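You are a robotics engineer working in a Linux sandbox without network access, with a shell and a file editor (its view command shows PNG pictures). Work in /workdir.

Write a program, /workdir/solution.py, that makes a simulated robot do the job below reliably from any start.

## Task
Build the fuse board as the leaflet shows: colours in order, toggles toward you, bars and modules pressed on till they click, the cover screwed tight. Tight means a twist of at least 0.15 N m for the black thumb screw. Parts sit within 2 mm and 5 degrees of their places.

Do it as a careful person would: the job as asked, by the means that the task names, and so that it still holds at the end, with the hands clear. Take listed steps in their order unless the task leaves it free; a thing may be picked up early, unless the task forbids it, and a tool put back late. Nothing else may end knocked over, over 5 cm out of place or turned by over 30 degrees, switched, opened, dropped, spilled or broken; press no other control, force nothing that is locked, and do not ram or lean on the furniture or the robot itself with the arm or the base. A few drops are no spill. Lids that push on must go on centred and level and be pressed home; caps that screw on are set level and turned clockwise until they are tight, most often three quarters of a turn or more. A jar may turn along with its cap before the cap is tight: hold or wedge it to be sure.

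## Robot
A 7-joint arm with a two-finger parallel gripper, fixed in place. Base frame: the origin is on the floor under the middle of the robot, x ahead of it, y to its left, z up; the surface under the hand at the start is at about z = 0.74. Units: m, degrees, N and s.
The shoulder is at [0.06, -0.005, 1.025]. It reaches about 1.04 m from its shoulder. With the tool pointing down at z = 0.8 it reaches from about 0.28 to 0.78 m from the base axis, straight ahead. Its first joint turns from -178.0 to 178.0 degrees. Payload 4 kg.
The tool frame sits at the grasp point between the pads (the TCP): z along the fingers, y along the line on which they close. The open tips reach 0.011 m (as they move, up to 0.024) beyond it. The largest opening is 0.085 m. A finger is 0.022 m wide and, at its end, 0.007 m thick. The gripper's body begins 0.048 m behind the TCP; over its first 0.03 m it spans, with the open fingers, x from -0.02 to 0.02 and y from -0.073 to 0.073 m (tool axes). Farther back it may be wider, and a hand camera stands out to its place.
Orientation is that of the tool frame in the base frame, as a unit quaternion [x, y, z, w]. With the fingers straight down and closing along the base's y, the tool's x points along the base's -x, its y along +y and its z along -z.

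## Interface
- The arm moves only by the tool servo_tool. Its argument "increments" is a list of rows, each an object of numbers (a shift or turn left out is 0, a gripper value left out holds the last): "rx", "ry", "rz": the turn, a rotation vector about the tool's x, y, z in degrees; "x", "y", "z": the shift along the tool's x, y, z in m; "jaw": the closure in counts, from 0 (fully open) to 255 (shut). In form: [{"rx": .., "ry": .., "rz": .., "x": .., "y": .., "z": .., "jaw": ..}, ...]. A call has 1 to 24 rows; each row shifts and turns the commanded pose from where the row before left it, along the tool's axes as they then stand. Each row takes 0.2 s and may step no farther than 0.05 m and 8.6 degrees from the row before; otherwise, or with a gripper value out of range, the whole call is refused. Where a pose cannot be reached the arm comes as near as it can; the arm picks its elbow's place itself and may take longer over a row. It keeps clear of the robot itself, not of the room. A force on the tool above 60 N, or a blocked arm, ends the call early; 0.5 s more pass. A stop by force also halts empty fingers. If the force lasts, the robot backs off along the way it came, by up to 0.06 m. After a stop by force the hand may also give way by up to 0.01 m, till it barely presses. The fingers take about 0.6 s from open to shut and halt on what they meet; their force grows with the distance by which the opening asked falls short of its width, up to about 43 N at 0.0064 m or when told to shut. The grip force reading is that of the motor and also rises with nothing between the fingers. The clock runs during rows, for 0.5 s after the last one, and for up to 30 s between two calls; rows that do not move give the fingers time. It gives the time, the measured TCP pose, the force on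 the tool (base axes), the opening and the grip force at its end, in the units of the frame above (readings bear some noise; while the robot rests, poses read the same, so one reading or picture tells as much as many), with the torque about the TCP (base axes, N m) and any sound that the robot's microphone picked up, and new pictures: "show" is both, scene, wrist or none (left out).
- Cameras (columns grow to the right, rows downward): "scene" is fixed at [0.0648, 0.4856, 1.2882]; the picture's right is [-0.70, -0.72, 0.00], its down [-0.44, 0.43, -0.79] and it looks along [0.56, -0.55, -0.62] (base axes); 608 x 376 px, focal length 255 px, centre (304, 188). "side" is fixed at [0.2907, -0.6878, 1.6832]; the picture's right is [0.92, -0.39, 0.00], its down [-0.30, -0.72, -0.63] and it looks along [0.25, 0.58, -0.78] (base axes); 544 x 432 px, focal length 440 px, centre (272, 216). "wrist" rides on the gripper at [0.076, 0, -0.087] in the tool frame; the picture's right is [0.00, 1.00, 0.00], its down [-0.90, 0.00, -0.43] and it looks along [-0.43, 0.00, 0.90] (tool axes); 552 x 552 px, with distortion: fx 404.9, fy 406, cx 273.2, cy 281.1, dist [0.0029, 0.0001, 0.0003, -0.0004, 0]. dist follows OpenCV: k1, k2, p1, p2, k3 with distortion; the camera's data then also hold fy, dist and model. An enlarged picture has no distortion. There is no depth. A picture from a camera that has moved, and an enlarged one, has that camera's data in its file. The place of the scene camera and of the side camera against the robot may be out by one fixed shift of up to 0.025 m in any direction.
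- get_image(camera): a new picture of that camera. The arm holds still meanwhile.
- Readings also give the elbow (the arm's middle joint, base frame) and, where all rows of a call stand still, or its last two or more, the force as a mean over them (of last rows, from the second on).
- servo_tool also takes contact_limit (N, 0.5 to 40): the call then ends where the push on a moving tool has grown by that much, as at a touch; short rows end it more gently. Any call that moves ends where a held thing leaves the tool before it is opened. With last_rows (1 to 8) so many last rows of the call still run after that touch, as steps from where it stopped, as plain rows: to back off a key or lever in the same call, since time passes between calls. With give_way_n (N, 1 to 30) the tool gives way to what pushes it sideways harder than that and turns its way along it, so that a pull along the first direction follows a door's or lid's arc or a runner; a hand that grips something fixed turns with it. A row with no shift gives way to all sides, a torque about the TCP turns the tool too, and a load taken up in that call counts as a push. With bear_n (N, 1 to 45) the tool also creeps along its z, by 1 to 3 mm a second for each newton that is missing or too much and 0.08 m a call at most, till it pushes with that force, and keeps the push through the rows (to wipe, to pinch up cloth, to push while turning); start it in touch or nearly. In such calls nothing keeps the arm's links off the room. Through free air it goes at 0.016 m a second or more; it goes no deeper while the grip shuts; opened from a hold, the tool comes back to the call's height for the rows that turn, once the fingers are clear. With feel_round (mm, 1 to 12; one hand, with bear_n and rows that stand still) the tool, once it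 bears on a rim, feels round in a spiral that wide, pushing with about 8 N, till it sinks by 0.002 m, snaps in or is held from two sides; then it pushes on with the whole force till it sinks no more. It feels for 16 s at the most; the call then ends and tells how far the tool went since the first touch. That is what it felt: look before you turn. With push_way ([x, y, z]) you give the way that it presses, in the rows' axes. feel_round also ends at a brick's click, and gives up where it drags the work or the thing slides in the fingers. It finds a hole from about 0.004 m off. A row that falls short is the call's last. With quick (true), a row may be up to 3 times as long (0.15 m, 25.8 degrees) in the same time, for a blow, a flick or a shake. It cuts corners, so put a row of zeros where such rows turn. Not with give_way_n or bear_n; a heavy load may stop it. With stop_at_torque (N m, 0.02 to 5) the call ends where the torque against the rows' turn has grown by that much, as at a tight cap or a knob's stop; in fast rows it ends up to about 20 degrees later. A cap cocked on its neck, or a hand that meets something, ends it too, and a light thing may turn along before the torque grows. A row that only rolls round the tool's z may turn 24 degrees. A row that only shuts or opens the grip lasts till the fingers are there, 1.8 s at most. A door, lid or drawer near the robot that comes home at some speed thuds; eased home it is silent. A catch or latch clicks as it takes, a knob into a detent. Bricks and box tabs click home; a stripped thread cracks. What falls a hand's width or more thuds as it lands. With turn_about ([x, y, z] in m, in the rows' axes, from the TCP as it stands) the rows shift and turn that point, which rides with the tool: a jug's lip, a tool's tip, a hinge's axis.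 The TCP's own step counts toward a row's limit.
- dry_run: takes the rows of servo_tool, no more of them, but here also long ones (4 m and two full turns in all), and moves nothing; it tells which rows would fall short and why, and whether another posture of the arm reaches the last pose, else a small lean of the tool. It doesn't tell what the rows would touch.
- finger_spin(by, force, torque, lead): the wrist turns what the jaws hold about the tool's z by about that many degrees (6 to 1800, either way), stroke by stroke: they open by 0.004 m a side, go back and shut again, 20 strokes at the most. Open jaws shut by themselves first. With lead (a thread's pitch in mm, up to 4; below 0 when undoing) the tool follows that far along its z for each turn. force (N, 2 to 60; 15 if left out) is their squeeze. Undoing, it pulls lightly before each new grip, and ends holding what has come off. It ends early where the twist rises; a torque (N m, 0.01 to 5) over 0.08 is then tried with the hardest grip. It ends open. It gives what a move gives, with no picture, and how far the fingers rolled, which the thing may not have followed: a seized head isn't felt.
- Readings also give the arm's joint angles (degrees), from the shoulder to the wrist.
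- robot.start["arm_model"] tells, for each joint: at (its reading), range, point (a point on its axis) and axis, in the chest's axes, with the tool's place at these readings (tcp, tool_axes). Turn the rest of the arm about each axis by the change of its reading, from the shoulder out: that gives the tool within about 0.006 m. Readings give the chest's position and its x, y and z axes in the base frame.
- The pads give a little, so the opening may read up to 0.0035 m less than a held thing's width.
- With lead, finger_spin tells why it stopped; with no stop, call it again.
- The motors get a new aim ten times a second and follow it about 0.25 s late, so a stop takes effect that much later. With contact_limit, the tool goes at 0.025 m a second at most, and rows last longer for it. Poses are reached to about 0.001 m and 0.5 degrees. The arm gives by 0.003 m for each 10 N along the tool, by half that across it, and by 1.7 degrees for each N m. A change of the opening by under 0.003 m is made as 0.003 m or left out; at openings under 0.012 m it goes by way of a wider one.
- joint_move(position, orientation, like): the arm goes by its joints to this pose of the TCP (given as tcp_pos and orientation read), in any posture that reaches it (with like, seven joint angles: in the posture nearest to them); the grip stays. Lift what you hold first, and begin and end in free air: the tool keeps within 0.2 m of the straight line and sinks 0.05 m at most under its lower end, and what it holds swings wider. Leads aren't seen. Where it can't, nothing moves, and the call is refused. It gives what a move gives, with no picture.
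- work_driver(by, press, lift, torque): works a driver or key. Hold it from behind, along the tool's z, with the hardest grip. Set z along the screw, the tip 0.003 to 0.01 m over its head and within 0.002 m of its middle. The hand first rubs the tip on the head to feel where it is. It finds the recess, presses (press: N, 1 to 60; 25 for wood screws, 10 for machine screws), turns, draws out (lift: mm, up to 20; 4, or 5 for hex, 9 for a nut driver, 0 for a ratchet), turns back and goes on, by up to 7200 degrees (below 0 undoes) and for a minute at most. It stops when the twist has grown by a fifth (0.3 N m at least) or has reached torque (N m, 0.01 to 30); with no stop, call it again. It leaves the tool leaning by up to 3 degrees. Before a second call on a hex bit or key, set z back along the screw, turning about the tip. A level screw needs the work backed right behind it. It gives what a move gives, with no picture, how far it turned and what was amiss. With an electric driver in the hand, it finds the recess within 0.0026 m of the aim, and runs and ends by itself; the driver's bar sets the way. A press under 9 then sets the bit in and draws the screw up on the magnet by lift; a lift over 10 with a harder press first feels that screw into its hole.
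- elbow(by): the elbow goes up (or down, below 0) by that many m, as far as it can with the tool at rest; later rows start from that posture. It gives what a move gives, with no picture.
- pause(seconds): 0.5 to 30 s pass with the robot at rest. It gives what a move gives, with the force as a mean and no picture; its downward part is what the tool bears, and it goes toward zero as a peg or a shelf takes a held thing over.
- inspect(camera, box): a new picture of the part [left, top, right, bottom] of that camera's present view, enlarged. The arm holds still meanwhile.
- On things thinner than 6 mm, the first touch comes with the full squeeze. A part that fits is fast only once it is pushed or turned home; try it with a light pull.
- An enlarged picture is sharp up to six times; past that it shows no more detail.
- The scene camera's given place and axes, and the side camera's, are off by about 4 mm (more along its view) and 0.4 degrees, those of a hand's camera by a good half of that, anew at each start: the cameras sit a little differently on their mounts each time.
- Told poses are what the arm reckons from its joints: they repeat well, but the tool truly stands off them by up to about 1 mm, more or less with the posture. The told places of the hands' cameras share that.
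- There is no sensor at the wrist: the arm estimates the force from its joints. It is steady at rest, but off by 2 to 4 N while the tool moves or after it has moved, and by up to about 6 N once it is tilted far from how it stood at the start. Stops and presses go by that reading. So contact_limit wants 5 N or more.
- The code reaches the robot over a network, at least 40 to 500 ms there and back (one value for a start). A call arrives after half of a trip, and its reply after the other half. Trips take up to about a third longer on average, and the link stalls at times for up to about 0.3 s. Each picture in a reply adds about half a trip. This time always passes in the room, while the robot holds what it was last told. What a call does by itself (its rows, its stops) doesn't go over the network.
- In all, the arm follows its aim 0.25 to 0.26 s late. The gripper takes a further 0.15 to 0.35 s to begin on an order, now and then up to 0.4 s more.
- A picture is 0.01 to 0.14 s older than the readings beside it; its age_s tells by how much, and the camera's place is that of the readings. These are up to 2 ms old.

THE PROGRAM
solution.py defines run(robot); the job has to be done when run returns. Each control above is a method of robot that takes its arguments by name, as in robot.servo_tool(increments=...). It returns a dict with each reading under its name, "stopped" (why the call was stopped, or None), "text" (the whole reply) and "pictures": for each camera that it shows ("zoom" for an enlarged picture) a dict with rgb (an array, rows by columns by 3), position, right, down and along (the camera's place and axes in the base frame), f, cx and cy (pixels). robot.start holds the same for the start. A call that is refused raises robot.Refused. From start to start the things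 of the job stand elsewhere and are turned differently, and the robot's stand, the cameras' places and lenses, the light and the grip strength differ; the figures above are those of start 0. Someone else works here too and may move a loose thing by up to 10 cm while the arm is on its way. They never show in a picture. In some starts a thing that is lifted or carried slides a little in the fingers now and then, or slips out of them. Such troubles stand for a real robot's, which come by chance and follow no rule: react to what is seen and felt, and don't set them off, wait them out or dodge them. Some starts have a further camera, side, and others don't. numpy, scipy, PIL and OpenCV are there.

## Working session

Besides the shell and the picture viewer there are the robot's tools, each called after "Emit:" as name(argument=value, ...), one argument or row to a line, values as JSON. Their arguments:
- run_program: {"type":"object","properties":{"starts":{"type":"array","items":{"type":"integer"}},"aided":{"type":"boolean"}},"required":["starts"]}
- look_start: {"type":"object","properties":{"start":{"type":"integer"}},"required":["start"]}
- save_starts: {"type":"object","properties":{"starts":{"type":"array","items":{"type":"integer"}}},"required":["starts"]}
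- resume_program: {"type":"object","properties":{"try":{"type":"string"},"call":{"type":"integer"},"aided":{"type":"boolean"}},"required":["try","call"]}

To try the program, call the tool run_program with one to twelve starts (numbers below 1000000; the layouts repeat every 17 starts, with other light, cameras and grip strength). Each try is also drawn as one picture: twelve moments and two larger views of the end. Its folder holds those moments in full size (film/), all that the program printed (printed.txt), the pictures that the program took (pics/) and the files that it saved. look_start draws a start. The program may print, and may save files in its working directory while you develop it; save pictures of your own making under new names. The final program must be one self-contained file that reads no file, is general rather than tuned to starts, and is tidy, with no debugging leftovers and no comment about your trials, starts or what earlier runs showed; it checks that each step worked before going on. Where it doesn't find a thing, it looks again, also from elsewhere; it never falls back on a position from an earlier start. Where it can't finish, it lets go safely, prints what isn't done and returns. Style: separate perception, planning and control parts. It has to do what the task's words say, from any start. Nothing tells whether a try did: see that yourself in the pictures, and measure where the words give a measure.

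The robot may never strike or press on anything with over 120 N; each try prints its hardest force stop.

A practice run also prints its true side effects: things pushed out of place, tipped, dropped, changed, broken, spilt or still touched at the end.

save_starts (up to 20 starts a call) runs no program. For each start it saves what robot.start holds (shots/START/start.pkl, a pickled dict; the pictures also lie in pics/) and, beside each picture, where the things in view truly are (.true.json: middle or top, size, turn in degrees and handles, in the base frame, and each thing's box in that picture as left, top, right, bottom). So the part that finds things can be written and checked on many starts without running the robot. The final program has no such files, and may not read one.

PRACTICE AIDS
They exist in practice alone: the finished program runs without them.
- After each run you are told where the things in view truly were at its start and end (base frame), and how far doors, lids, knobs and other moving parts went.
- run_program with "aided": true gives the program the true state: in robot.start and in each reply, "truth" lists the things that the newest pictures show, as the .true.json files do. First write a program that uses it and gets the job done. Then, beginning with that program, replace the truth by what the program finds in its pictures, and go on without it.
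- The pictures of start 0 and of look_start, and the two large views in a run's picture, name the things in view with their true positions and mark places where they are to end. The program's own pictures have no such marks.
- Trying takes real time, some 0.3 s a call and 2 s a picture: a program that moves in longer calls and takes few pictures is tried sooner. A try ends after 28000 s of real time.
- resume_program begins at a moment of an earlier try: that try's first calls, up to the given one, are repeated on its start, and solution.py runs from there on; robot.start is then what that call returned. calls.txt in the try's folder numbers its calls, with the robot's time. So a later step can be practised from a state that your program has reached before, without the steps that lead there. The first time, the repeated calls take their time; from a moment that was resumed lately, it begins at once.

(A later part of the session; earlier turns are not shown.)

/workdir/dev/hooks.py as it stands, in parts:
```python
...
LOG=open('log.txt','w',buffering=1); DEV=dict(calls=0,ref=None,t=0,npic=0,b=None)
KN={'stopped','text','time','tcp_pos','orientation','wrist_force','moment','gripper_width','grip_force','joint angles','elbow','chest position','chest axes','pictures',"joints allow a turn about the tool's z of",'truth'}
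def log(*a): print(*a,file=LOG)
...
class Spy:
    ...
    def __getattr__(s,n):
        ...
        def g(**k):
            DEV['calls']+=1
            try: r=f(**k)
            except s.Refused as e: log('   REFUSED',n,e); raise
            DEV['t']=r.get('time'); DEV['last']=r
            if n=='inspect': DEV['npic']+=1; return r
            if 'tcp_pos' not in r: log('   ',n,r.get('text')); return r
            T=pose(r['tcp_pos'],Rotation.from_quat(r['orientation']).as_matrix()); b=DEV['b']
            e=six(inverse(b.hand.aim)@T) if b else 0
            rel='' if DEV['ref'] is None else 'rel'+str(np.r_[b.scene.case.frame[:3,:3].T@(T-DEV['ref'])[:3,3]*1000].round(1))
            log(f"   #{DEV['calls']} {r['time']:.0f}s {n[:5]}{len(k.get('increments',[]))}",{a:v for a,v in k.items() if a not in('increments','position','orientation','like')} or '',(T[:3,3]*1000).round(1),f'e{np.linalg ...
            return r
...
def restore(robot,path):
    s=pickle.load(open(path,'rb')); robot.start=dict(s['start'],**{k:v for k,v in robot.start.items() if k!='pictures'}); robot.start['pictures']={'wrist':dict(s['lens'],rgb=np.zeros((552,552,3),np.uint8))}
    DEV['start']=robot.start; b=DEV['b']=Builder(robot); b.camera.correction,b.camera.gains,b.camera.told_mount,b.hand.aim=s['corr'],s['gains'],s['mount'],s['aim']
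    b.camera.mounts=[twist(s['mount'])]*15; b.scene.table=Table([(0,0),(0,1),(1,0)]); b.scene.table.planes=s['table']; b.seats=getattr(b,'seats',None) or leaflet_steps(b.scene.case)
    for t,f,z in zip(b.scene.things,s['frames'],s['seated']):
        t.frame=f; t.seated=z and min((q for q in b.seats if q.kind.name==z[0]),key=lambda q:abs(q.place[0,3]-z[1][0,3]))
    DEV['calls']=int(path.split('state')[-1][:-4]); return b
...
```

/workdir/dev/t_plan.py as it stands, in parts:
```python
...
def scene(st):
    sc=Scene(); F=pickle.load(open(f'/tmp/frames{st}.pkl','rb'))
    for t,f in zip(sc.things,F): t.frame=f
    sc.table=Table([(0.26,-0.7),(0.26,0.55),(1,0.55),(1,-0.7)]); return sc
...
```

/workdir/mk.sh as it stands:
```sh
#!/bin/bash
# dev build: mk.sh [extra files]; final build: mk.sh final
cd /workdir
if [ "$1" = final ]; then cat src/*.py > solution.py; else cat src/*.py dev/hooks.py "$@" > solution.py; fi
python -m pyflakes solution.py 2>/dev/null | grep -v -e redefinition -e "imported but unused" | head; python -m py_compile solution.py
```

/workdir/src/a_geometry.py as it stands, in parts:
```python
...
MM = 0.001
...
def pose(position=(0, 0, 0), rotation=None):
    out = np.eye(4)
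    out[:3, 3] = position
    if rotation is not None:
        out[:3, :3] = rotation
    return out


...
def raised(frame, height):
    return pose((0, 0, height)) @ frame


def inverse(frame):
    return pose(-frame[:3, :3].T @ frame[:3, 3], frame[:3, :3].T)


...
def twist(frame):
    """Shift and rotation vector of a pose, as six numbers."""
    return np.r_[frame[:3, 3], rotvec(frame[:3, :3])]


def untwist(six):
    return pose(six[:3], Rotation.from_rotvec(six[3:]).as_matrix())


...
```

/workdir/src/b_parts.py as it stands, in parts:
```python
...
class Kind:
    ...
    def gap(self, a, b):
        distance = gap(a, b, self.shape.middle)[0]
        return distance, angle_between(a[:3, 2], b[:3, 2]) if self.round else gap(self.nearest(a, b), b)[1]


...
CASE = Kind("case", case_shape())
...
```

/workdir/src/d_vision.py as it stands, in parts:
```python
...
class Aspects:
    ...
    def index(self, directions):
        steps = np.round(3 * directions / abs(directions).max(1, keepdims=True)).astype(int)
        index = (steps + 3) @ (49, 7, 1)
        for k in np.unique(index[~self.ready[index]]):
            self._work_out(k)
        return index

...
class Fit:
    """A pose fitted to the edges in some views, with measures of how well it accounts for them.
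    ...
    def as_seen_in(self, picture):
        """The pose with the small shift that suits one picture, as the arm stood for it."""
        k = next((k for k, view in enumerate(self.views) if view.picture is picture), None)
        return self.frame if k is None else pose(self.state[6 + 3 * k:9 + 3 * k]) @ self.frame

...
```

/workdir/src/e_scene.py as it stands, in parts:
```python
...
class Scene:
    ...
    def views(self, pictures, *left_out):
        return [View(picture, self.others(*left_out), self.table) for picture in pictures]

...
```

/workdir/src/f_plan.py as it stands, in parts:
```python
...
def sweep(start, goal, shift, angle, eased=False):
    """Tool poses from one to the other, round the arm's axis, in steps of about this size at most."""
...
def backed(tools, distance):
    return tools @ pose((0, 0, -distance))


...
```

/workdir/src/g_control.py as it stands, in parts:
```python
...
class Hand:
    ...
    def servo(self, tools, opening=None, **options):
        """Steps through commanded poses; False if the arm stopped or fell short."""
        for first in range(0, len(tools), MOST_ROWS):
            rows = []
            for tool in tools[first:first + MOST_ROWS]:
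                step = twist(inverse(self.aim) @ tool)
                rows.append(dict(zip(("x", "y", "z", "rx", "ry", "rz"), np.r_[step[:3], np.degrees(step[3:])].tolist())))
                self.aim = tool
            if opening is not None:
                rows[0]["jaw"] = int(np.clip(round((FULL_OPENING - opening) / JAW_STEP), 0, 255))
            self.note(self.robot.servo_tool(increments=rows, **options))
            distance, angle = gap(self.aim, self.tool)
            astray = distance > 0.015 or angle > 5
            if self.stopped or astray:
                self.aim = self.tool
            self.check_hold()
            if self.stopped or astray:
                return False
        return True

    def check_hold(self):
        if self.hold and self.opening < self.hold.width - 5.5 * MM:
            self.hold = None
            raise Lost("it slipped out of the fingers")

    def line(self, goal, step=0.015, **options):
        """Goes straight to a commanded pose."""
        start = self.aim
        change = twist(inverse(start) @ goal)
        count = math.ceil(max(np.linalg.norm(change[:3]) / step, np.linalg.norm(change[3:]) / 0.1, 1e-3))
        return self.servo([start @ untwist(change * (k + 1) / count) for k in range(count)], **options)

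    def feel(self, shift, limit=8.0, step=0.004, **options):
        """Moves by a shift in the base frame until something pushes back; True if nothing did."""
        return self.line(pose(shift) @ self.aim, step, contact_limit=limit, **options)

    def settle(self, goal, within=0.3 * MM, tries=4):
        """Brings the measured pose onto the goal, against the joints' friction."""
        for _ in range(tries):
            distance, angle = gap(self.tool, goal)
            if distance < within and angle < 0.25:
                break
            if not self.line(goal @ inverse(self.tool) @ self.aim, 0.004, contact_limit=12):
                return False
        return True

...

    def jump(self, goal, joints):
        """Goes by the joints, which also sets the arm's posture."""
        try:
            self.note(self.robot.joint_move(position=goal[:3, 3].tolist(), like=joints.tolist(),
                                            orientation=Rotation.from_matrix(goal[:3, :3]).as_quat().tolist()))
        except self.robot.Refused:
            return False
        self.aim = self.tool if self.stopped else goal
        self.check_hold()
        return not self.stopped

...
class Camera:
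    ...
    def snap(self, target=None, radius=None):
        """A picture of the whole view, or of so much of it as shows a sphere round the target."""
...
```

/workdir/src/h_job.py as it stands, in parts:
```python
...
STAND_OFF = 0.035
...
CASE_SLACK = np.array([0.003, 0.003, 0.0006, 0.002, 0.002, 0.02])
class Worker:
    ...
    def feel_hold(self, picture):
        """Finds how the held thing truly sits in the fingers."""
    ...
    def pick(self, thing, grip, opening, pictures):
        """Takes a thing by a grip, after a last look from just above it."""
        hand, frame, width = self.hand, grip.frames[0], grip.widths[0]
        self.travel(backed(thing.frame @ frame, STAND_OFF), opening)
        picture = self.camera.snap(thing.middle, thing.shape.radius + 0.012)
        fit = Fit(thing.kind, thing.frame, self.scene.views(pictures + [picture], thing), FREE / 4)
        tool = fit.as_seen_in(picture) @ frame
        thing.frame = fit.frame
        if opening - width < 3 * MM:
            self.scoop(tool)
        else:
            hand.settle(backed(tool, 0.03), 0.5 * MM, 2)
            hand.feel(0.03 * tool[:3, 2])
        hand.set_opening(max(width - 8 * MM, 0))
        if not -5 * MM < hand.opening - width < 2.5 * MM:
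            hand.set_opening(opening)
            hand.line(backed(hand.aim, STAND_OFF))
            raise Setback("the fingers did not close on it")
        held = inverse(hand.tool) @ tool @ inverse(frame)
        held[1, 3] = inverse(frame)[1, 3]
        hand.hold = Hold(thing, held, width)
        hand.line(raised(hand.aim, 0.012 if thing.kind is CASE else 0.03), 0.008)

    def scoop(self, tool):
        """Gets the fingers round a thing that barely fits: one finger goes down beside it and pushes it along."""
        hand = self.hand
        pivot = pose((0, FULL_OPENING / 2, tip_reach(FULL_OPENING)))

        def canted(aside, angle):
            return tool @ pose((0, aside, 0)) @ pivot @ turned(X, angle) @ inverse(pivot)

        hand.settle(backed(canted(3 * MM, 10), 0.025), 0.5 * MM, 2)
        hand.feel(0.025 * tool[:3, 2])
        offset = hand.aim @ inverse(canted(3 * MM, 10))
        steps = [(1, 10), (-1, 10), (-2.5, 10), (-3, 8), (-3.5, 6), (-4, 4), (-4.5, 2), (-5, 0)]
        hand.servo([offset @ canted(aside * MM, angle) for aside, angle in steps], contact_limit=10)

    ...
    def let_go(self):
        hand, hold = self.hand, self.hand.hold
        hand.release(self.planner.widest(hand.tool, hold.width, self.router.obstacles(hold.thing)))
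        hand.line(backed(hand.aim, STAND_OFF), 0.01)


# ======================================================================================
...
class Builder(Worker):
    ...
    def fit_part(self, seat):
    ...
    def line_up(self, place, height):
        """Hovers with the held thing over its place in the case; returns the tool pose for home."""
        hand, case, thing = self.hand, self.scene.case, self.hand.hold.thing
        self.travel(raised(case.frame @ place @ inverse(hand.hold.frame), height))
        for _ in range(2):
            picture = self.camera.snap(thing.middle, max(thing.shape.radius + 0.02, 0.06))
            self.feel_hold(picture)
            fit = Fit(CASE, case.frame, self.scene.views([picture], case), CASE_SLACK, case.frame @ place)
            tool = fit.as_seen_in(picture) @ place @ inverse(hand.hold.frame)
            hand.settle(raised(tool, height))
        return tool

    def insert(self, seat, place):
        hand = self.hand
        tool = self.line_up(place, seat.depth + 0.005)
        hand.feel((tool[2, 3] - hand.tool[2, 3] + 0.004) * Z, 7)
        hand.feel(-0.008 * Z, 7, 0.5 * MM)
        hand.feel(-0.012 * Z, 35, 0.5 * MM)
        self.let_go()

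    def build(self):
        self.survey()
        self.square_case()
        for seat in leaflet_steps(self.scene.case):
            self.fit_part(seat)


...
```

```bash
cd /workdir && cut -c1-230 runs/012_start25/log.txt | head -120
```

```text
   #1 7s joint0  [ 353.5  293.7 1057.8] e140.0/136.3  F [-0.2, -0.6, 0.4] M [-0.09, -0.03, 0.17] w85.2 q [ 51  -4   6 115   0  40   0]  
   #2 8s servo4  [ 353.4  293.8 1057.8] e0.3/0.2  F [-0.3, -0.5, 0.2] M [-0.09, -0.04, 0.15] w85.2 q [ 52  -4   6 115   0  40   0]  {'mean force': [-0.28, -0.46, 0.25]}
   #4 10s servo8  [ 444.   154.4 1057.6] e0.7/0.2  F [-1.1, 0.6, -0.2] M [-0.19, 0.08, 0.13] w85.2 q [ 39  -4  16 116   2  40  -2]  
   #6 13s servo8  [ 473.7   -0.7 1057.3] e0.8/0.4  F [-0.8, -1.2, 0.9] M [0.07, 0.02, 0.14] w85.2 q [ 27  -5  26 116   3  40  -3]  
   #8 15s servo8  [ 442.6 -155.8 1057.2] e1.4/0.3  F [1.4, -0.9, -2.2] M [0.03, 0.24, 0.17] w85.2 q [ 16  -6  35 116   6  40  -5]  
   #10 17s servo8  [ 351.8 -293.5 1057.1] e1.1/0.2  F [-1.0, 0.0, -0.4] M [-0.03, -0.01, 0.01] w85.2 q [  8  -8  48 116  11  40 -10]  
   #12 20s servo11  [ 548.9 -440.4 1037.8] e1.1/0.1  F [0.0, -0.3, -1.2] M [-0.21, 0.13, 0.14] w85.2 q [-19  35  42  72 -32  57  21]  
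   #14 23s servo11  [ 675.4 -236.  1039.1] e0.8/0.2  F [-0.7, -0.8, -0.3] M [0.01, -0.08, 0.26] w85.2 q [ -1  34  37  72 -28  56  18]  
   #16 26s servo11  [ 719.1    0.4 1039. ] e0.8/0.2  F [0.5, 0.1, 0.5] M [0.05, 0.25, 0.11] w85.2 q [ 18  33  34  72 -25  56  17]  
   #18 29s servo11  [ 675.7  235.6 1038.4] e1.0/0.2  F [0.4, -2.1, 0.4] M [0.37, 0.1, 0.33] w85.2 q [ 36  33  28  72 -21  54  14]  
   #20 32s servo11  [ 549.8  440.8 1038.5] e0.7/0.1  F [0.3, -1.4, -0.6] M [0.29, -0.09, 0.31] w85.2 q [ 55  32  23  72 -17  54  12]  
   #22 36s servo18  [ 640.7   -0.9 1056.7] e0.7/0.4  F [0.7, -2.7, -2.2] M [0.17, 0.03, 0.61] w85.2 q [  4  12   6 115 -40   3  39]  
   #24 39s servo11  [420.6  -0.4 950.1] e0.7/0.4  F [0.6, -0.3, 0.5] M [0.04, 0.16, 0.13] w45.3 q [ 29  15  37 111 -11  58  13]  
   #25 40s servo1  [420.8  -0.5 950. ] e0.9/0.4  F [0.8, -0.2, 0.3] M [0.01, 0.17, 0.13] w45.3 q [ 29  15  37 111 -11  58  13]  {'mean force': [0.75, -0.17, 0.27]}
   case [605.2 -20.2 740.7 -90.1   0.    0. ]
   module tray [604.1 291.9 740.5 -89.9  -0.    0. ]
   cover tray [ 553.6 -332.9  741.3  -90.1    0.     0. ]
   cover [ 684.  -333.   749.9  -90.     0.     0. ]
   leaflet [803.8 -22.8 744.4 -90.    0.   -0.1]
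   comb [518.5 347.5 759.7  89.9   0.    0.5]
   red isolator [718.7 397.7 750.2 -90.    0.1   0.3]
   teal leakage module [718.6 323.5 750.4 -90.   -0.2   0.3]
   black breaker [604.2 362.5 750.  -90.   -0.1  -0.2]
   yellow breaker [604.2 221.6 750.1 -90.1  -0.1  -0. ]
   blue breaker [604.4 268.6 750.1 -89.8  -0.1   0.1]
   orange breaker [604.3 174.7 750.1 -90.1  -0.1  -0. ]
   purple breaker [604.5 409.5 750.  -89.9  -0.    0. ]
   green breaker [604.5 315.4 750.1 -90.   -0.3   0.1]
   blue bar [ 503.  -268.9  758.1   89.8   -0.5    7.4]
   green bar [ 469.6 -460.2  755.3  158.9    8.7   93.2]
   blank [747.  145.6 758.4  86.3  88.1 -90.2]
   blank [770.6 289.3 759.2  44.9  89.  138.7]
   cable entry [ 553.2 -428.7  749.4  -90.1    0.2   -1.1]
   cable entry [ 553.5 -237.   749.3  -90.2    0.3   -0.6]
   cable entry [ 553.  -364.5  749.8  -90.     0.2   -1.2]
   cable entry [ 553.1 -300.9  749.3  -90.     0.1   -1.2]
   thumb screw [ 428.6  178.2  759.  -155.7   -2.     3.5]
   thumb screw [464.4 371.4 758.9  -8.3   1.4  -4. ]
corr [ 0.3  0.1  1.2  0.2 -0.1 -0.1]
== case call 26
   #27 58s servo11  [662.   38.5 974.3] e2.0/0.2  F [-0.6, 0.0, -0.5] M [0.09, 0.02, -0.04] w85.2 q [ 19  58  35  31 -12 105   2]  
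   #29 62s servo17  [ 575.2 -105.   972.6] e1.7/0.3  F [-2.0, 1.6, 0.4] M [-0.26, -0.19, 0.05] w85.2 q [ -3  32  35  86 -43  73  -1]  
 refine case [28, 30] [605.2 -20.2 740.7 -90.1   0.    0. ] -> [605.1 -19.9 740.6 -90.   -0.   -0. ] sight1.9 agr0.80 new0.75 sup0.73 mk1.00
 pick case [  0.  -22.   48.2   0.    0.  180. ] w35 c1.0 open49 lean0
   #31 66s servo12  [583.5 -21.3 822.6] e1.9/0.3  F [0.3, -0.4, 0.1] M [0.02, -0.04, 0.05] w49.2 q [ 25  50  48  89 -41  60 -56]  
   #33 67s servo2 {'contact_limit': 12} [583.2 -18.5 818.9] e1.0/0.3  F [-0.5, -0.2, -0.3] M [-0.02, -0.09, 0.26] w49.2 q [ 25  50  48  89 -41  60 -56]  
   #34 68s servo1 {'contact_limit': 12} [582.5 -19.5 818.6] e1.2/0.3  F [-0.3, -0.5, -0.5] M [-0.05, -0.07, 0.17] w49.2 q [ 25  50  48  89 -41  60 -56]  
   #35 70s servo8 {'contact_limit': 8.0} [582.9 -19.6 789. ] e0.7/0.3  F [-0.7, -1.6, 0.8] M [0.22, 0.01, 0.01] w49.2 q [ 24  52  46  90 -43  56 -54]  
   #36 72s servo1  [582.6 -20.4 789.3] e1.4/0.3  F [-3.0, -1.3, 0.6] M [0.24, -0.86, -0.05] w34.8 q [ 23  52  46  90 -43  56 -54]  {'mean force': [-0.91, -1.32, 1.24]}
   #37 73s servo2  [581.7 -20.  800.1] e2.2/0.9  F [-2.4, -1.3, -11.9] M [0.16, 0.09, -0.04] w34.8 q [ 24  52  46  90 -42  58 -55]  
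 put_down [540. -20. 740. -90.   0.   0.] lean0
   #38 75s servo7  [517.6 -21.8 800.4] e1.1/0.5  F [-0.7, -1.5, -13.2] M [0.31, 0.35, 0.0] w34.8 q [ 27  46  47 104 -43  51 -49]  
   #39 76s servo3 {'contact_limit': 10} [517.4 -21.9 791.1] e1.4/0.5  F [-0.7, -0.1, -13.9] M [0.06, 0.23, 0.17] w34.8 q [ 26  47  46 104 -44  50 -48]  
   #40 79s servo10 {'contact_limit': 6} [517.6 -22.1 789.5] e3.8/0.3  F [0.3, -0.4, -12.7] M [-0.09, 0.28, 0.09] w34.8 q [ 26  47  46 104 -45  49 -48] stopped in row 10: the force on the tool changed by as much as was asked; the c
   #41 80s servo1  [517.9 -22.1 789.8] e0.4/0.1  F [-0.1, 0.1, -1.9] M [-0.04, 0.05, 0.04] w50.7 q [ 26  47  46 104 -44  49 -48]  {'mean force': [-0.61, -0.37, -4.36]}
   #42 81s servo4  [518.1 -21.8 825.1] e1.0/0.1  F [-1.7, -0.5, -0.3] M [0.02, -0.36, 0.06] w50.7 q [ 28  43  49 103 -41  53 -50]  
   #43 84s servo9  [541.3 -93.6 980. ] e0.9/0.4  F [-0.2, -0.5, -0.8] M [0.09, -0.02, -0.08] w85.2 q [  8  37  49  80 -38  86 -49]  
   #45 89s servo23  [552.6  80.2 965.7] e1.5/0.3  F [-1.0, -1.1, -1.0] M [0.05, -0.05, 0.06] w85.2 q [ 47  39  39  80   5  73 -13]  
   #47 93s servo18  [457.1  76.7 948.5] e1.3/0.4  F [1.6, -1.9, -0.5] M [0.21, 0.32, 0.16] w85.2 q [ 57  16  26 121  40  42  30]  
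 refine case [44, 46, 48] [539.5 -21.  740.6 -89.8   0.2  -0.1] -> [540.5 -21.2 740.7 -89.9   0.1  -0.1] sight2.8 agr0.84 new0.79 sup0.72 mk1.00
== blue bar -56 call 48 t None cpu 18 pics 18
   #49 99s servo21  [ 511.6 -257.5  868.6] e1.1/0.3  F [-0.7, -1.3, -0.4] M [0.12, -0.08, 0.03] w85.2 q [-7 41 24 85  0 58 88]  
   #51 104s servo20  [ 492.5 -297.4  866.1] e0.9/0.4  F [-1.4, -0.1, 1.4] M [-0.01, -0.25, 0.03] w85.2 q [-27  51  32  71 -36  83  32]  
   #53 108s servo20  [ 452.3 -269.9  857.2] e1.2/0.2  F [-0.5, -3.1, 1.0] M [0.18, 0.04, 0.37] w85.2 q [-25  36  40 119 -79  55  -2]  
 refine blue bar [50, 52, 54] [ 503.  -268.9  758.1   89.8   -0.5    7.4] -> [ 506.3 -268.7  758.5   90.1    0.     0.2] sight3.0 agr0.80 new0.66 sup0.69 mk0.93
 pick blue bar [  0.    0.   29.9   0.    0.  180. ] w14 c0.5 open30 lean0
   #55 115s servo24  [ 489.1 -268.9  834. ] e1.0/0.1  F [0.4, -1.4, -0.2] M [0.15, 0.05, 0.24] w30.0 q [-19  38  28 100 -37  45  90]  
   #56 118s servo12  [ 505.4 -268.4  823.6] e1.3/0.3  F [-1.0, -2.3, -0.8] M [0.15, -0.07, 0.07] w30.0 q [-21  43  17  89 -15  51 133]  
   #58 119s servo2 {'contact_limit': 12} [ 507.2 -268.7  818.1] e1.0/0.6  F [-1.5, -1.7, 0.0] M [0.18, -0.19, 0.21] w30.0 q [-21  43  17  89 -15  51 133]  
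   #59 120s servo1 {'contact_limit': 12} [ 507.  -268.5  818. ] e1.1/0.3  F [-2.0, -1.3, 0.1] M [0.13, -0.24, 0.27] w30.0 q [-21  43  17  89 -15  50 134]  
   #60 122s servo8 {'contact_limit': 8.0} [ 506.3 -268.6  787.9] e1.5/0.3  F [-0.4, -1.6, 0.1] M [0.18, -0.09, 0.26] w30.0 q [-22  46  16  90 -16  46 134]  
   #61 124s servo1  [ 506.3 -268.6  788. ] e1.5/0.3  F [-0.8, -2.3, -0.1] M [0.24, -0.15, 0.25] w14.1 q [-22  46  16  90 -16  46 134]  {'mean force': [-0.75, -1.98, 0.08]}
   #62 125s servo4  [ 506.4 -268.1  818.6] e1.8/0.3  F [-0.2, -1.8, -1.4] M [0.18, -0.06, 0.03] w14.1 q [-21  43  16  89 -14  50 133]  
 hold 63 [-0.3 -0.   0.3 -0.1 -0.1 -0.4] sup0.73 agr0.69 spread[0.33, 0.21, 0.37]
   #64 131s servo24  [589.2  36.1 820.6] e1.2/0.2  F [-0.6, 0.0, -0.6] M [-0.14, -0.01, 0.06] w14.1 q [ 14  44  17  87 -15  52  98]  
   #65 132s servo1  [589.3  36.4 815.9] e1.3/0.2  F [-0.2, -0.2, -1.4] M [-0.03, 0.01, 0.23] w14.1 q [ 14  44  17  87 -15  51  98]  
 hold 66 [-0.1  0.   0.1  0.1 -0.   0. ] sup0.69 agr0.65 spread[0.33, 0.21, 0.37]
   #67 133s servo1 {'contact_limit': 12} [589.9  34.8 817. ] e0.9/0.2  F [-0.2, 0.3, -1.8] M [-0.1, 0.08, -0.07] w14.1 q [ 13  44  16  87 -15  51  98]  
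   #68 133s servo1 {'contact_limit': 12} [589.4  35.4 815.8] e1.7/0.4  F [0.3, 0.0, -1.3] M [0.02, 0.09, 0.0] w14.1 q [ 14  44  17  87 -15  51  98]  
   #69 134s servo1 {'contact_limit': 12} [589.8  34.3 817.3] e0.9/0.1  F [-0.3, -1.0, -1.3] M [0.09, 0.0, -0.09] w14.1 q [ 13  44  16  87 -15  51  99]  
   #70 135s servo1 {'contact_limit': 12} [590.3  35.  815.9] e1.1/0.2  F [-0.2, -1.2, -1.1] M [0.12, -0.09, 0.14] w14.1 q [ 14  44  17  87 -15  51  98]  
 hold 71 [ 0.  0. -0.  0.  0.  0.] sup0.69 agr0.66 spread[0.33, 0.21, 0.36]
   #72 136s servo1 {'contact_limit': 12} [589.2  35.1 817.1] e0.9/0.5  F [-0.2, -0.7, -1.3] M [0.11, -0.02, 0.12] w14.1 q [ 14  44  17  87 -15  51  98]  
   #73 137s servo1 {'contact_limit': 12} [590.2  34.8 815.8] e0.8/0.5  F [0.7, -1.5, -0.7] M [0.15, 0.1, 0.09] w14.1 q [ 13  44  16  87 -15  51  98]  
   #74 137s servo1 {'contact_limit': 12} [590.3  35.  817.2] e0.6/0.4  F [0.4, -1.5, -0.7] M [0.08, 0.04, 0.05] w14.1 q [ 13  44  16  87 -15  51  99]  
   #75 138s servo1 {'contact_limit': 12} [589.4  35.1 816. ] e0.5/0.6  F [0.8, -1.5, -1.2] M [0.14, 0.27, 0.13] w14.1 q [ 14  44  17  87 -15  51  98]  
 line_up [-0.4 -0.4 -0.3 -0.1  0.   0. ] lean0
   #76 139s servo3 {'contact_limit': 7} [588.9  35.2 807.1] e0.9/0.6 rel[-0.1 -0.9  3.6] F [0.5, -1.2, -0.7] M [0.04, 0.31, 0.11] w14.1 q [ 13  45  16  88 -15  50  98]  
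   #77 143s servo16 {'contact_limit': 7} [588.9  35.2 804.4] e4.6/0.6 rel[-0.1 -0.9  0.9] F [0.5, -1.6, 0.1] M [0.15, 0.16, 0.08] w14.1 q [ 13  45  16  88 -15  49  98] stopped in row 14: the force on the tool changed by as much as
   #78 148s servo24 {'contact_limit': 35} [589.1  35.2 804.1] e11.2/0.2 rel[-0.1 -0.7  0.6] F [-6.7, -2.2, 21.2] M [0.14, 0.38, 0.15] w14.1 q [ 13  45  16  88 -15  49  98]  
   #79 149s servo1 {'contact_limit': 35} [589.1  35.2 804.1] e11.7/0.2 rel[-0.1 -0.7  0.6] F [-6.6, -2.1, 21.2] M [0.12, 0.37, 0.17] w14.1 q [ 13  45  16  88 -15  49  98]  
   #80 151s servo1  [589.1  35.1 803.5] e11.1/0.1 rel[ 0.  -0.7  0. ] F [-0.1, -2.6, -0.7] M [0.38, 0.09, -0.04] w21.9 q [ 13  45  16  88 -15  49  98]  {'mean force': [-0.08, -2.5, -0.25]}
   #81 152s servo4  [589.1  35.  826.7] e0.8/0.1 rel[ 0.1 -0.7 23.2] F [0.1, -1.2, -1.9] M [0.13, 0.02, 0.13] w21.9 q [ 13  43  16  87 -14  52  97]  
== green bar 56 call 81 t 152.5 cpu 21 pics 25
   #82 158s servo24  [ 471.9 -435.3  873.7] e1.7/0.6  F [0.6, -1.6, -0.2] M [0.12, 0.22, -0.02] w85.2 q [-22  46  33  79 -12  53  99]  
   #83 159s servo4  [ 472.8 -435.3  856.6] e2.4/0.6  F [-0.5, -1.6, -1.4] M [0.13, 0.06, 0.17] w85.2 q [-22  47  34  80 -14  51 100]  
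   #85 164s servo22  [ 441.6 -479.2  848.9] e2.6/0.4  F [1.0, -2.1, -0.6] M [0.27, 0.07, 0.29] w85.2 q [-50  62  33  50 -47  91  31]  
   #87 170s servo24  [ 433.1 -444.7  849.8] e1.7/0.4  F [0.0, -2.1, -1.2] M [0.13, 0.03, 0.38] w85.2 q [-33  47  49 100 -79  61 -50]  
 refine green bar [84, 86, 88] [ 469.6 -460.2  755.3  158.9    8.7   93.2] -> [ 470.4 -459.8  753.8  158.8    8.7   86.7] sight3.0 agr0.84 new0.75 sup0.74 mk0.96
 pick green bar [  0.   12.   12.3  90.   30.  180. ] w84 c2.2 open85 lean57
   #89 176s servo20  [ 483.1 -419.9  784.6] e2.5/0.5  F [-0.3, 0.7, -1.9] M [-0.23, -0.03, 0.04] w85.2 q [ 19  91  80  92 -44  37 -70]  
   #91 177s servo4 {'contact_limit': 12} [ 471.4 -418.9  781. ] e2.9/0.4  F [0.0, 0.5, -0.9] M [-0.14, -0.05, 0.11] w85.2 q [ 21  86  71 104 -51  15 -60]  
   #92 178s servo1 {'contact_limit': 12} [ 470.2 -417.9  782.6] e1.7/0.5  F [-1.5, 0.2, 0.1] M [-0.05, 0.01, 0.2] w85.2 q [ 21  86  70 105 -52  14 -60]  
   #93 180s servo7 {'contact_limit': 8.0} [ 464.6 -438.6  769.1] e1.7/0.5  F [1.3, 1.9, -1.2] M [-0.29, 0.15, -0.15] w85.2 q [ 17  85  68 104 -52  10 -59]  
   #94 182s servo8 {'contact_limit': 10} [ 473.2 -448.2  767.2] e2.2/0.5  F [1.1, -0.3, -1.5] M [-0.24, 0.3, -0.01] w85.2 q [ 16  93  80  91 -47  35 -67]  
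   #95 183s servo1  [ 473.5 -447.7  767.2] e2.4/0.5  F [0.5, 0.1, 0.0] M [-0.27, 0.24, -0.01] w84.0 q [ 16  93  80  91 -47  35 -68]  {'mean force': [0.68, -0.01, -1.27]}
   #96 184s servo4  [ 473.2 -447.9  796.5] e2.2/0.5  F [1.3, 0.3, -1.5] M [-0.19, 0.05, -0.23] w84.0 q [ 16  90  81  92 -46  36 -66]  
 hold 97 [ 0.9  0.1  1.6 -0.   0.4 -0. ] sup0.67 agr0.71 spread[0.33, 0.22, 0.33]
   #98 190s servo24  [ 579.3 -113.3  881.8] e0.9/0.4  F [-0.2, -1.8, -2.5] M [0.17, -0.08, 0.25] w84.0 q [ 34  44  72 118 -87  43 -86]  
   #99 193s servo9  [576.7 -77.2 800. ] e0.6/0.3  F [-0.6, -1.9, -2.1] M [0.21, -0.09, 0.41] w84.0 q [  28   53   61  123 -107   49  -77]  
 hold 100 [ 0.5  0.  -0.2  0.  -1.5 -0. ] sup0.61 agr0.72 spread[0.34, 0.22, 0.35]
   #101 194s servo1 {'contact_limit': 12} [577.6 -76.2 800.5] e0.9/0.6  F [-0.1, -1.3, -1.7] M [0.1, 0.1, 0.27] w84.0 q [  28   52   61  122 -103   48  -80]  
   #102 195s servo1 {'contact_limit': 12} [577.6 -77.4 800.6] e0.9/0.6  F [0.0, -1.2, -2.6] M [0.09, 0.05, 0.22] w84.0 q [  28   52   61  121 -102   48  -81]  
   #103 195s servo1 {'contact_limit': 12} [576.7 -76.  800.1] e1.0/0.6  F [-0.1, -0.9, -3.0] M [0.01, -0.03, 0.3] w84.0 q [  28   52   61  122 -104   48  -80]  
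   #104 196s servo1 {'contact_limit': 12} [577.8 -77.7 801.4] e1.0/0.5  F [-0.5, -0.8, -3.0] M [-0.08, -0.2, 0.3] w84.0 q [  28   52   61  121 -102   48  -81]  
 hold 105 [-0.3  0.   0.3 -0.   0.4  0. ] sup0.64 agr0.72 spread[0.33, 0.22, 0.35]
   #106 197s servo1 {'contact_limit': 12} [576.  -76.1 800.2] e0.7/0.5  F [-1.1, -0.9, -3.1] M [0.04, -0.29, 0.23] w84.0 q [  28   52   61  122 -104   48  -79]  
   #107 198s servo1 {'contact_limit': 12} [576.7 -77.6 799.9] e1.0/0.6  F [-1.4, -0.6, -3.6] M [0.03, -0.29, 0.18] w84.0 q [  28   52   61  122 -104   48  -79]  
   #108 199s servo1 {'contact_limit': 12} [577.4 -76.5 801.5] e1.3/0.3  F [-0.9, -1.1, -3.9] M [0.12, -0.24, 0.38] w84.0 q [  28   52   61  121 -103   48  -81]  
   #109 200s servo1 {'contact_limit': 12} [575.9 -77.4 800.4] e0.6/0.4  F [-0.6, -0.8, -4.2] M [0.12, -0.16, 0.14] w84.0 q [  28   52   61  122 -104   48  -79]  
```

```bash
cd /workdir && cut -c1-200 runs/012_start25/log.txt | sed -n '121,175p' | sed -e 's/q \[[^]]*\]//' ; sed -n '74,80p' runs/012_start25/calls.txt | cut -c1-600; grep -i -c click runs/012_start25/calls.txt; ls runs/012_start25 runs/012_start25/pics | head -30
```

```text
 line_up [ 0.3  0.  -0.1  0.  -0.   0.2] lean29
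   #110 201s servo3 {'contact_limit': 7} [576.1 -77.3 791.4] e0.9/0.2 rel[ 0.4 -0.5  3.7] F [-0.5, -2.1, -2.2] M [0.16, -0.01, 0.45] w84.0   
   #111 204s servo17 {'contact_limit': 7} [575.9 -77.4 788.5] e4.4/0.8 rel[ 0.5 -0.7  0.8] F [-0.5, -2.5, -1.1] M [0.25, -0.06, 0.38] w84.0  stopped in row 16: th
   #112 210s servo24 {'contact_limit': 35} [575.9 -77.5 788.1] e11.6/0.4 rel[ 0.6 -0.7  0.4] F [-7.8, -0.2, 18.6] M [0.2, -0.17, 0.31] w84.0   
   #113 212s servo1  [575.7 -77.5 788.3] e11.8/0.4 rel[ 0.6 -0.9  0.6] F [0.1, -2.7, -0.9] M [0.29, 0.07, 0.44] w85.2   {'mean force': [0.15, -2.76, -0.64]}
   #114 213s servo4  [559.9 -76.8 808.6] e2.1/0.5 rel[ -0.2 -16.8  20.9] F [-0.9, -2.6, -1.6] M [0.16, -0.02, 0.31] w85.2   
== cable entry -90 call 114 t 213.4 cpu 23 pics 32
   #115 219s servo24  [ 550.2 -415.5  856. ] e3.8/0.6  F [1.1, -1.4, -1.3] M [0.06, 0.17, 0.21] w85.2   
   #116 220s servo1  [ 550.2 -415.2  852.2] e3.5/0.7  F [0.8, -1.3, -1.5] M [0.05, 0.1, 0.21] w85.2   
   #118 225s servo24  [ 567.3 -400.9  848.2] e3.0/0.6  F [-0.8, 1.0, -0.8] M [-0.18, -0.15, 0.07] w85.2   
   #119 226s servo1  [ 568.4 -401.3  848.4] e3.7/0.5  F [-1.0, 0.6, -0.3] M [-0.03, -0.25, 0.07] w85.2   
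   #121 229s servo11  [ 521.  -447.   844.5] e4.3/0.3  F [0.2, -2.5, -0.4] M [0.4, 0.0, 0.25] w85.2   
 refine cable entry [117, 120, 122] [ 553.2 -428.7  749.4  -90.1    0.2   -1.1] -> [ 554.3 -428.3  749.4  -90.    -0.     0.1] sight2.9 agr0.88 new0.51 sup0.64 mk1.00
 pick cable entry [ -0.    0.   39.9   0.    0.  180. ] w14 c0.4 open30 lean0
   #123 234s servo13  [ 556.8 -427.5  826.7] e3.6/0.2  F [-0.8, -1.0, -0.9] M [0.14, -0.18, 0.21] w30.0   
   #125 235s servo2 {'contact_limit': 12} [ 553.3 -428.4  819.5] e3.3/0.4  F [-0.7, -0.2, 0.4] M [0.08, -0.08, -0.1] w30.0   
   #126 236s servo1 {'contact_limit': 12} [ 554.7 -429.2  819.5] e3.8/0.2  F [-0.5, 0.5, 0.1] M [-0.12, -0.02, -0.07] w30.0   
   #127 238s servo8 {'contact_limit': 8.0} [ 554.7 -428.   790. ] e4.4/0.2  F [-0.3, 1.0, 0.3] M [-0.15, 0.11, 0.03] w30.0   
   #128 239s servo1  [ 553.8 -428.2  790.4] e4.1/0.2  F [-0.6, 1.0, -0.1] M [-0.18, -0.09, -0.01] w14.1   {'mean force': [-0.43, 0.93, 0.09]}
   #129 240s servo4  [ 554.2 -428.9  820.3] e4.1/0.2  F [-0.8, -0.4, -1.1] M [-0.02, -0.1, 0.13] w14.1   
 hold 130 [ 0.6  0.1 -0.6  0.1 -0.1 -0.1] sup0.84 agr0.72 spread[0.35, 0.21, 0.38]
   #131 246s servo24  [630.5  48.2 896.9] e2.2/0.4  F [-0.6, 0.0, -1.6] M [-0.01, -0.06, 0.03] w14.1   
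   #132 248s servo7  [623.8  70.1 841.4] e1.8/0.3  F [-0.8, -0.3, -0.6] M [-0.05, -0.08, 0.19] w14.1   
 hold 133 [-0.4  0.   0.6 -0.  -0.1 -0.1] sup0.80 agr0.75 spread[0.37, 0.22, 0.41]
   #134 249s servo1 {'contact_limit': 12} [622.3  69.4 840.5] e1.8/0.4  F [-0.2, -0.1, -0.8] M [-0.09, 0.08, 0.04] w14.1   
   #135 250s servo1 {'contact_limit': 12} [623.6  69.1 840.6] e2.3/0.5  F [-0.5, -0.4, -1.1] M [-0.02, 0.05, 0.01] w14.1   
   #136 251s servo1 {'contact_limit': 12} [622.2  69.7 840.7] e2.5/0.3  F [-0.5, -0.5, -1.4] M [-0.02, -0.06, 0.08] w14.1   
   #137 252s servo1 {'contact_limit': 12} [622.8  69.3 840. ] e2.2/0.3  F [-0.6, -0.9, -0.7] M [0.0, -0.18, 0.16] w14.1   
 hold 138 [ 0.  -0.  -0.1 -0.  -0.   0. ] sup0.80 agr0.75 spread[0.37, 0.22, 0.42]
   #139 253s servo1 {'contact_limit': 12} [623.   68.9 840.1] e2.0/0.3  F [-0.3, -0.2, -0.5] M [0.04, -0.14, 0.06] w14.1   
   #140 254s servo1 {'contact_limit': 12} [622.8  69.1 840.1] e1.7/0.7  F [-0.6, 0.0, -0.4] M [0.0, -0.17, 0.05] w14.1   
   #141 254s servo1 {'contact_limit': 12} [622.4  69.2 841.1] e2.0/0.3  F [0.0, -0.8, -0.5] M [0.09, -0.13, 0.16] w14.1   
   #142 255s servo1 {'contact_limit': 12} [622.6  69.5 840.3] e1.9/0.6  F [-0.4, -0.2, -1.1] M [0.02, -0.13, 0.17] w14.1   
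 line_up [ 0.  -0.2  0.1  0.1 -0.  -0.1] lean0
   #143 257s servo7 {'contact_limit': 7} [622.4  69.3 814.1] e1.6/0.6 rel[-0.1 -0.3  3.9] F [-0.7, -0.4, -0.4] M [-0.07, 0.0, 0.18] w14.1   
   #144 261s servo17 {'contact_limit': 7} [622.5  69.3 808.3] e3.7/0.6 rel[-0.  -0.2 -1.9] F [-2.0, -1.1, 3.5] M [0.03, 0.11, 0.15] w14.1   
   #145 266s servo24 {'contact_limit': 35} [622.6  69.2 808.1] e15.4/0.6 rel[ 0.1 -0.1 -2.1] F [-8.7, -1.0, 24.2] M [0.0, 0.37, 0.09] w14.1   
   #146 268s servo1  [623.7  69.  807.3] e1.4/0.2 rel[ 0.3  1.  -2.9] F [0.4, -0.2, -0.5] M [-0.06, -0.07, 0.1] w18.9   {'mean force': [-0.46, -0.47, 0.46]}
   #147 269s servo4  [622.7  70.  829.2] e13.9/0.3 rel[-0.8 -0.  18.9] F [0.6, -1.1, -1.3] M [0.02, 0.17, 0.02] w18.9   
== cable entry -30 call 147 t 269.3 cpu 26 pics 39
   #148 274s servo21  [ 546.2 -237.3  838. ] e13.5/0.2  F [-1.0, -2.2, -1.6] M [0.33, -0.07, 0.24] w84.9   
 SETBACK in fit_part : the arm fell short
Traceback (most recent call last):
  File "solution.py", line 2132, in run
    try: main(robot)
         ~~~~^^^^^^^
  File "solution.py", line 2136, in main
    b=DEV['b']=Builder(robot); b.build()
                               ~~~~~~~^^
  File "solution.py", line 2060, in build
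    self.fit_part(seat)
    ~~~~~~~~~~~~~^^^^^^
  File "solution.py", line 2099, in g
    try: r=f(self,*a,**k)
           ~^^^^^^^^^^^^^
74 137.4 s servo_tool
75 138.2 s servo_tool
76 139.4 s servo_tool
77 142.8 s servo_tool
78 148.4 s servo_tool
79 149.2 s servo_tool
80 151.2 s servo_tool
0
runs/012_start25:
calls.txt
film
film.png
log.txt
p
pics
printed.txt
solution.py
state114.pkl
state147.pkl
state26.pkl
state48.pkl
state81.pkl

runs/012_start25/pics:
000_scene.json
000_scene.png
000_side.json
000_side.png
000_wrist.json
000_wrist.png
004_zoom.json
004_zoom.png
006_zoom.json
006_zoom.png
009_zoom.json
009_zoom.png
011_zoom.json
011_zoom.png
```

```bash
cd /workdir && python - <<'EOF'
p='src/g_control.py'; s=open(p).read()
s=s.replace('''            distance, angle = gap(self.aim, self.tool)
            astray = distance > 0.015 or angle > 5
            if self.stopped or astray:
                self.aim = self.tool
            self.check_hold()
            if self.stopped or astray:
                return False
        return True
''','''            if self.stopped or "bear_n" in options:
                self.aim = self.tool
            self.check_hold()
            if self.stopped:
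                return False
        return True

    def anchor(self):
        """In free air the commanded pose is close to the measured one; True if it was thought to be."""
        distance, angle = gap(self.aim, self.tool)
        if distance > 2 * MM or angle > 1:
            self.aim = self.tool
        return self.aim is not self.tool
''')
old=s[s.index("    def settle(self"):s.index("    def jump(self")]
s=s.replace(old,'''    def steer(self, goal, stages, limit=8.0):
        """Goes to a goal in stages, each of which takes out some of the error that the last one left."""
        start = goal @ pose((0, 0, 0))
        way = goal[:3, 3] - self.tool[:3, 3]
        offset = np.eye(4)
        for k in range(1, stages + 1):
            mark = pose(way * (k / stages - 1)) @ goal
            if not self.line(mark @ offset, 0.004, contact_limit=limit):
                return False
            offset = untwist(0.6 * twist(inverse(self.tool) @ mark)) @ offset
        return True

    def follow(self, corners, opening=None, pace=1.0):
        """Travels by way of the corners of a route; False if it did not get to the last one."""
        starts = [self.aim] + corners[:-1]
        tools = np.concatenate([sweep(a, b, 0.034 * pace, 7.5 * pace, eased=True) for a, b in zip(starts, corners)])
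        if not self.servo(tools, opening):
            return False
        if not self.anchor() and gap(self.tool, corners[-1])[0] < 0.02:
            self.line(corners[-1], 0.008)
            self.anchor()
        distance, angle = gap(self.tool, corners[-1])
        return distance < 4 * MM and angle < 2.5

''').replace("        start = goal @ pose((0, 0, 0))\n","")
open(p,'w').write(s)
p='src/h_job.py'; s=open(p).read()
s=s.replace('''            hand.settle(backed(tool, 0.03), 0.5 * MM, 2)
            hand.feel(0.03 * tool[:3, 2])
''','''            hand.line(backed(tool, 0.026), 0.005)
            hand.steer(tool, 2)
''')
s=s.replace('''        hand.settle(backed(canted(3 * MM, 10), 0.025), 0.5 * MM, 2)
        hand.feel(0.025 * tool[:3, 2])
''','''        hand.line(backed(canted(3 * MM, 10), 0.025), 0.005)
        hand.steer(canted(3 * MM, 10), 2)
''')
s=s.replace('''        hand.line(backed(hand.aim, STAND_OFF), 0.01)
''','''        hand.line(backed(hand.aim, STAND_OFF), 0.01)
        hand.anchor()
''')
old=s[s.index("        for _ in range(2):\n            picture = self.camera.snap(thing.middle, max"):s.index("    def build(self)")]
s=s.replace(old,'''        picture = self.camera.snap(thing.middle, max(thing.shape.radius + 0.02, 0.06))
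        self.feel_hold(picture)
        fit = Fit(CASE, case.frame, self.scene.views([picture], case), CASE_SLACK, case.frame @ place)
        return fit.as_seen_in(picture) @ place @ inverse(hand.hold.frame)

    def insert(self, seat, place):
        hand = self.hand
        tool = self.line_up(place, seat.depth + 0.012)
        hand.line(raised(tool, seat.depth + 0.008), 0.004)
        hand.steer(raised(tool, seat.depth + 0.001), 2)
        hand.feel(-(seat.depth + 0.006) * Z, 7, 0.002)
        for force in (12, 22, 32, 42):
            hand.servo([hand.aim] * 8, bear_n=force, push_way=(-hand.tool[2, :3]).tolist())
        hand.servo([hand.aim] * 6, bear_n=2, push_way=(-hand.tool[2, :3]).tolist())
        self.let_go()

''')
open(p,'w').write(s)
p='dev/hooks.py'; s=open(p).read()
s=s.replace("""'q',np.round(r['joint angles']).astype(int),r['stopped'] or '',{a:v for a,v in r.items() if a not in KN} or '')""","""('q'+str(np.round(r['joint angles']).astype(int))) if len(k)<2 or n!='servo_tool' else '',(r['stopped'] or '')[:60],{a:v for a,v in r.items() if a not in KN} or '')
            if DEV.get('text') and 'bear_n' in k: log(r['text'])""")
s=s.replace("if a not in('increments','position','orientation','like')","if a not in('increments','position','orientation','like','push_way')")
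s=s.replace("'pictures',\"joints","'pictures','mean force',\"joints")
s=s.replace("if n=='inspect': DEV['npic']+=1; return r","if n=='inspect': DEV['npic']+=1; return r\n            DEV['t']=r.get('time')").replace("DEV['t']=r.get('time'); DEV['last']=r","DEV['last']=r")
open(p,'w').write(s)
EOF
cat > dev/x1.py <<'EOF'
def main(robot):
    b=restore(robot,'/workdir/runs/012_start25/state48.pkl'); DEV['text']=True
    b.fit_part(b.seats[0]); DEV['text']=False
    for s in b.seats[6:11]: b.fit_part(s)
EOF
./mk.sh dev/x1.py
```

```text
(no output)
```

Emit:
resume_program(
  try="012_start25",
  call=48,
)

```text
start 25: the program ran to its end; ended at 460 s after 184 calls; force stops 0; side effects: none; picture: runs/013_start25/film.png
truly, at the start (base frame, m): fuse board case middle [0.605, -0.02, 0.784], turned -90.0 degrees; black cable entry middle [0.554, -0.237, 0.762], turned -90.0 degrees; black cable entry middle [0.554, -0.301, 0.762], turned -90.0 degrees; black cable entry middle [0.554, -0.365, 0.762], turned -90.0 degrees; black cable entry middle [0.554, -0.429, 0.762], turned -90.0 degrees; white fuse board cover middle [0.684, -0.333, 0.776], turned -90.0 degrees; red isolator module middle [0.718, 0.398, 0.789], turned -90.0 degrees; teal leakage module middle [0.718, 0.324, 0.789], turned -90.0 degrees; black breaker module middle [0.604, 0.363, 0.789], turned -90.0 degrees; yellow breaker module middle [0.604, 0.222, 0.789], turned -90.0 degrees; blue breaker module middle [0.604, 0.269, 0.789], turned -90.0 degrees; orange breaker module middle [0.604, 0.175, 0.789], turned -90.0 degrees; purple breaker module middle [0.604, 0.41, 0.789], turned -90.0 degrees; green breaker module middle [0.604, 0.316, 0.789], turned -90.0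 degrees; grey blank module middle [0.712, 0.148, 0.758], turned -90.0 degrees; grey blank module middle [0.768, 0.255, 0.758], turned 4.0 degrees
truly, at the end (base frame, m): fuse board case middle [0.54, -0.022, 0.784], turned -90.0 degrees; black cable entry middle [0.554, -0.237, 0.762], turned -90.0 degrees; black cable entry middle [0.554, -0.301, 0.762], turned -90.0 degrees; black cable entry middle [0.554, -0.365, 0.762], turned -90.0 degrees; black cable entry middle [0.554, -0.429, 0.762], turned -90.0 degrees; white fuse board cover middle [0.684, -0.333, 0.776], turned -90.0 degrees; red isolator module middle [0.519, 0.069, 0.804], turned -90.0 degrees; teal leakage module middle [0.518, 0.033, 0.804], turned -90.0 degrees; black breaker module middle [0.519, 0.005, 0.804], turned -90.0 degrees; yellow breaker module middle [0.519, -0.012, 0.804], turned -90.0 degrees; blue breaker module middle [0.519, -0.03, 0.804], turned -90.0 degrees; orange breaker module middle [0.604, 0.175, 0.789], turned -90.0 degrees; purple breaker module middle [0.604, 0.41, 0.789], turned -90.0 degrees; green breaker module middle [0.604, 0.316, 0.789], turned -90.0 degrees; grey blank module middle [0.711, 0.147, 0.757], turned -90.0 degrees; grey blank module middle [0.768, 0.255, 0.758], turned 0.0 degrees
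```

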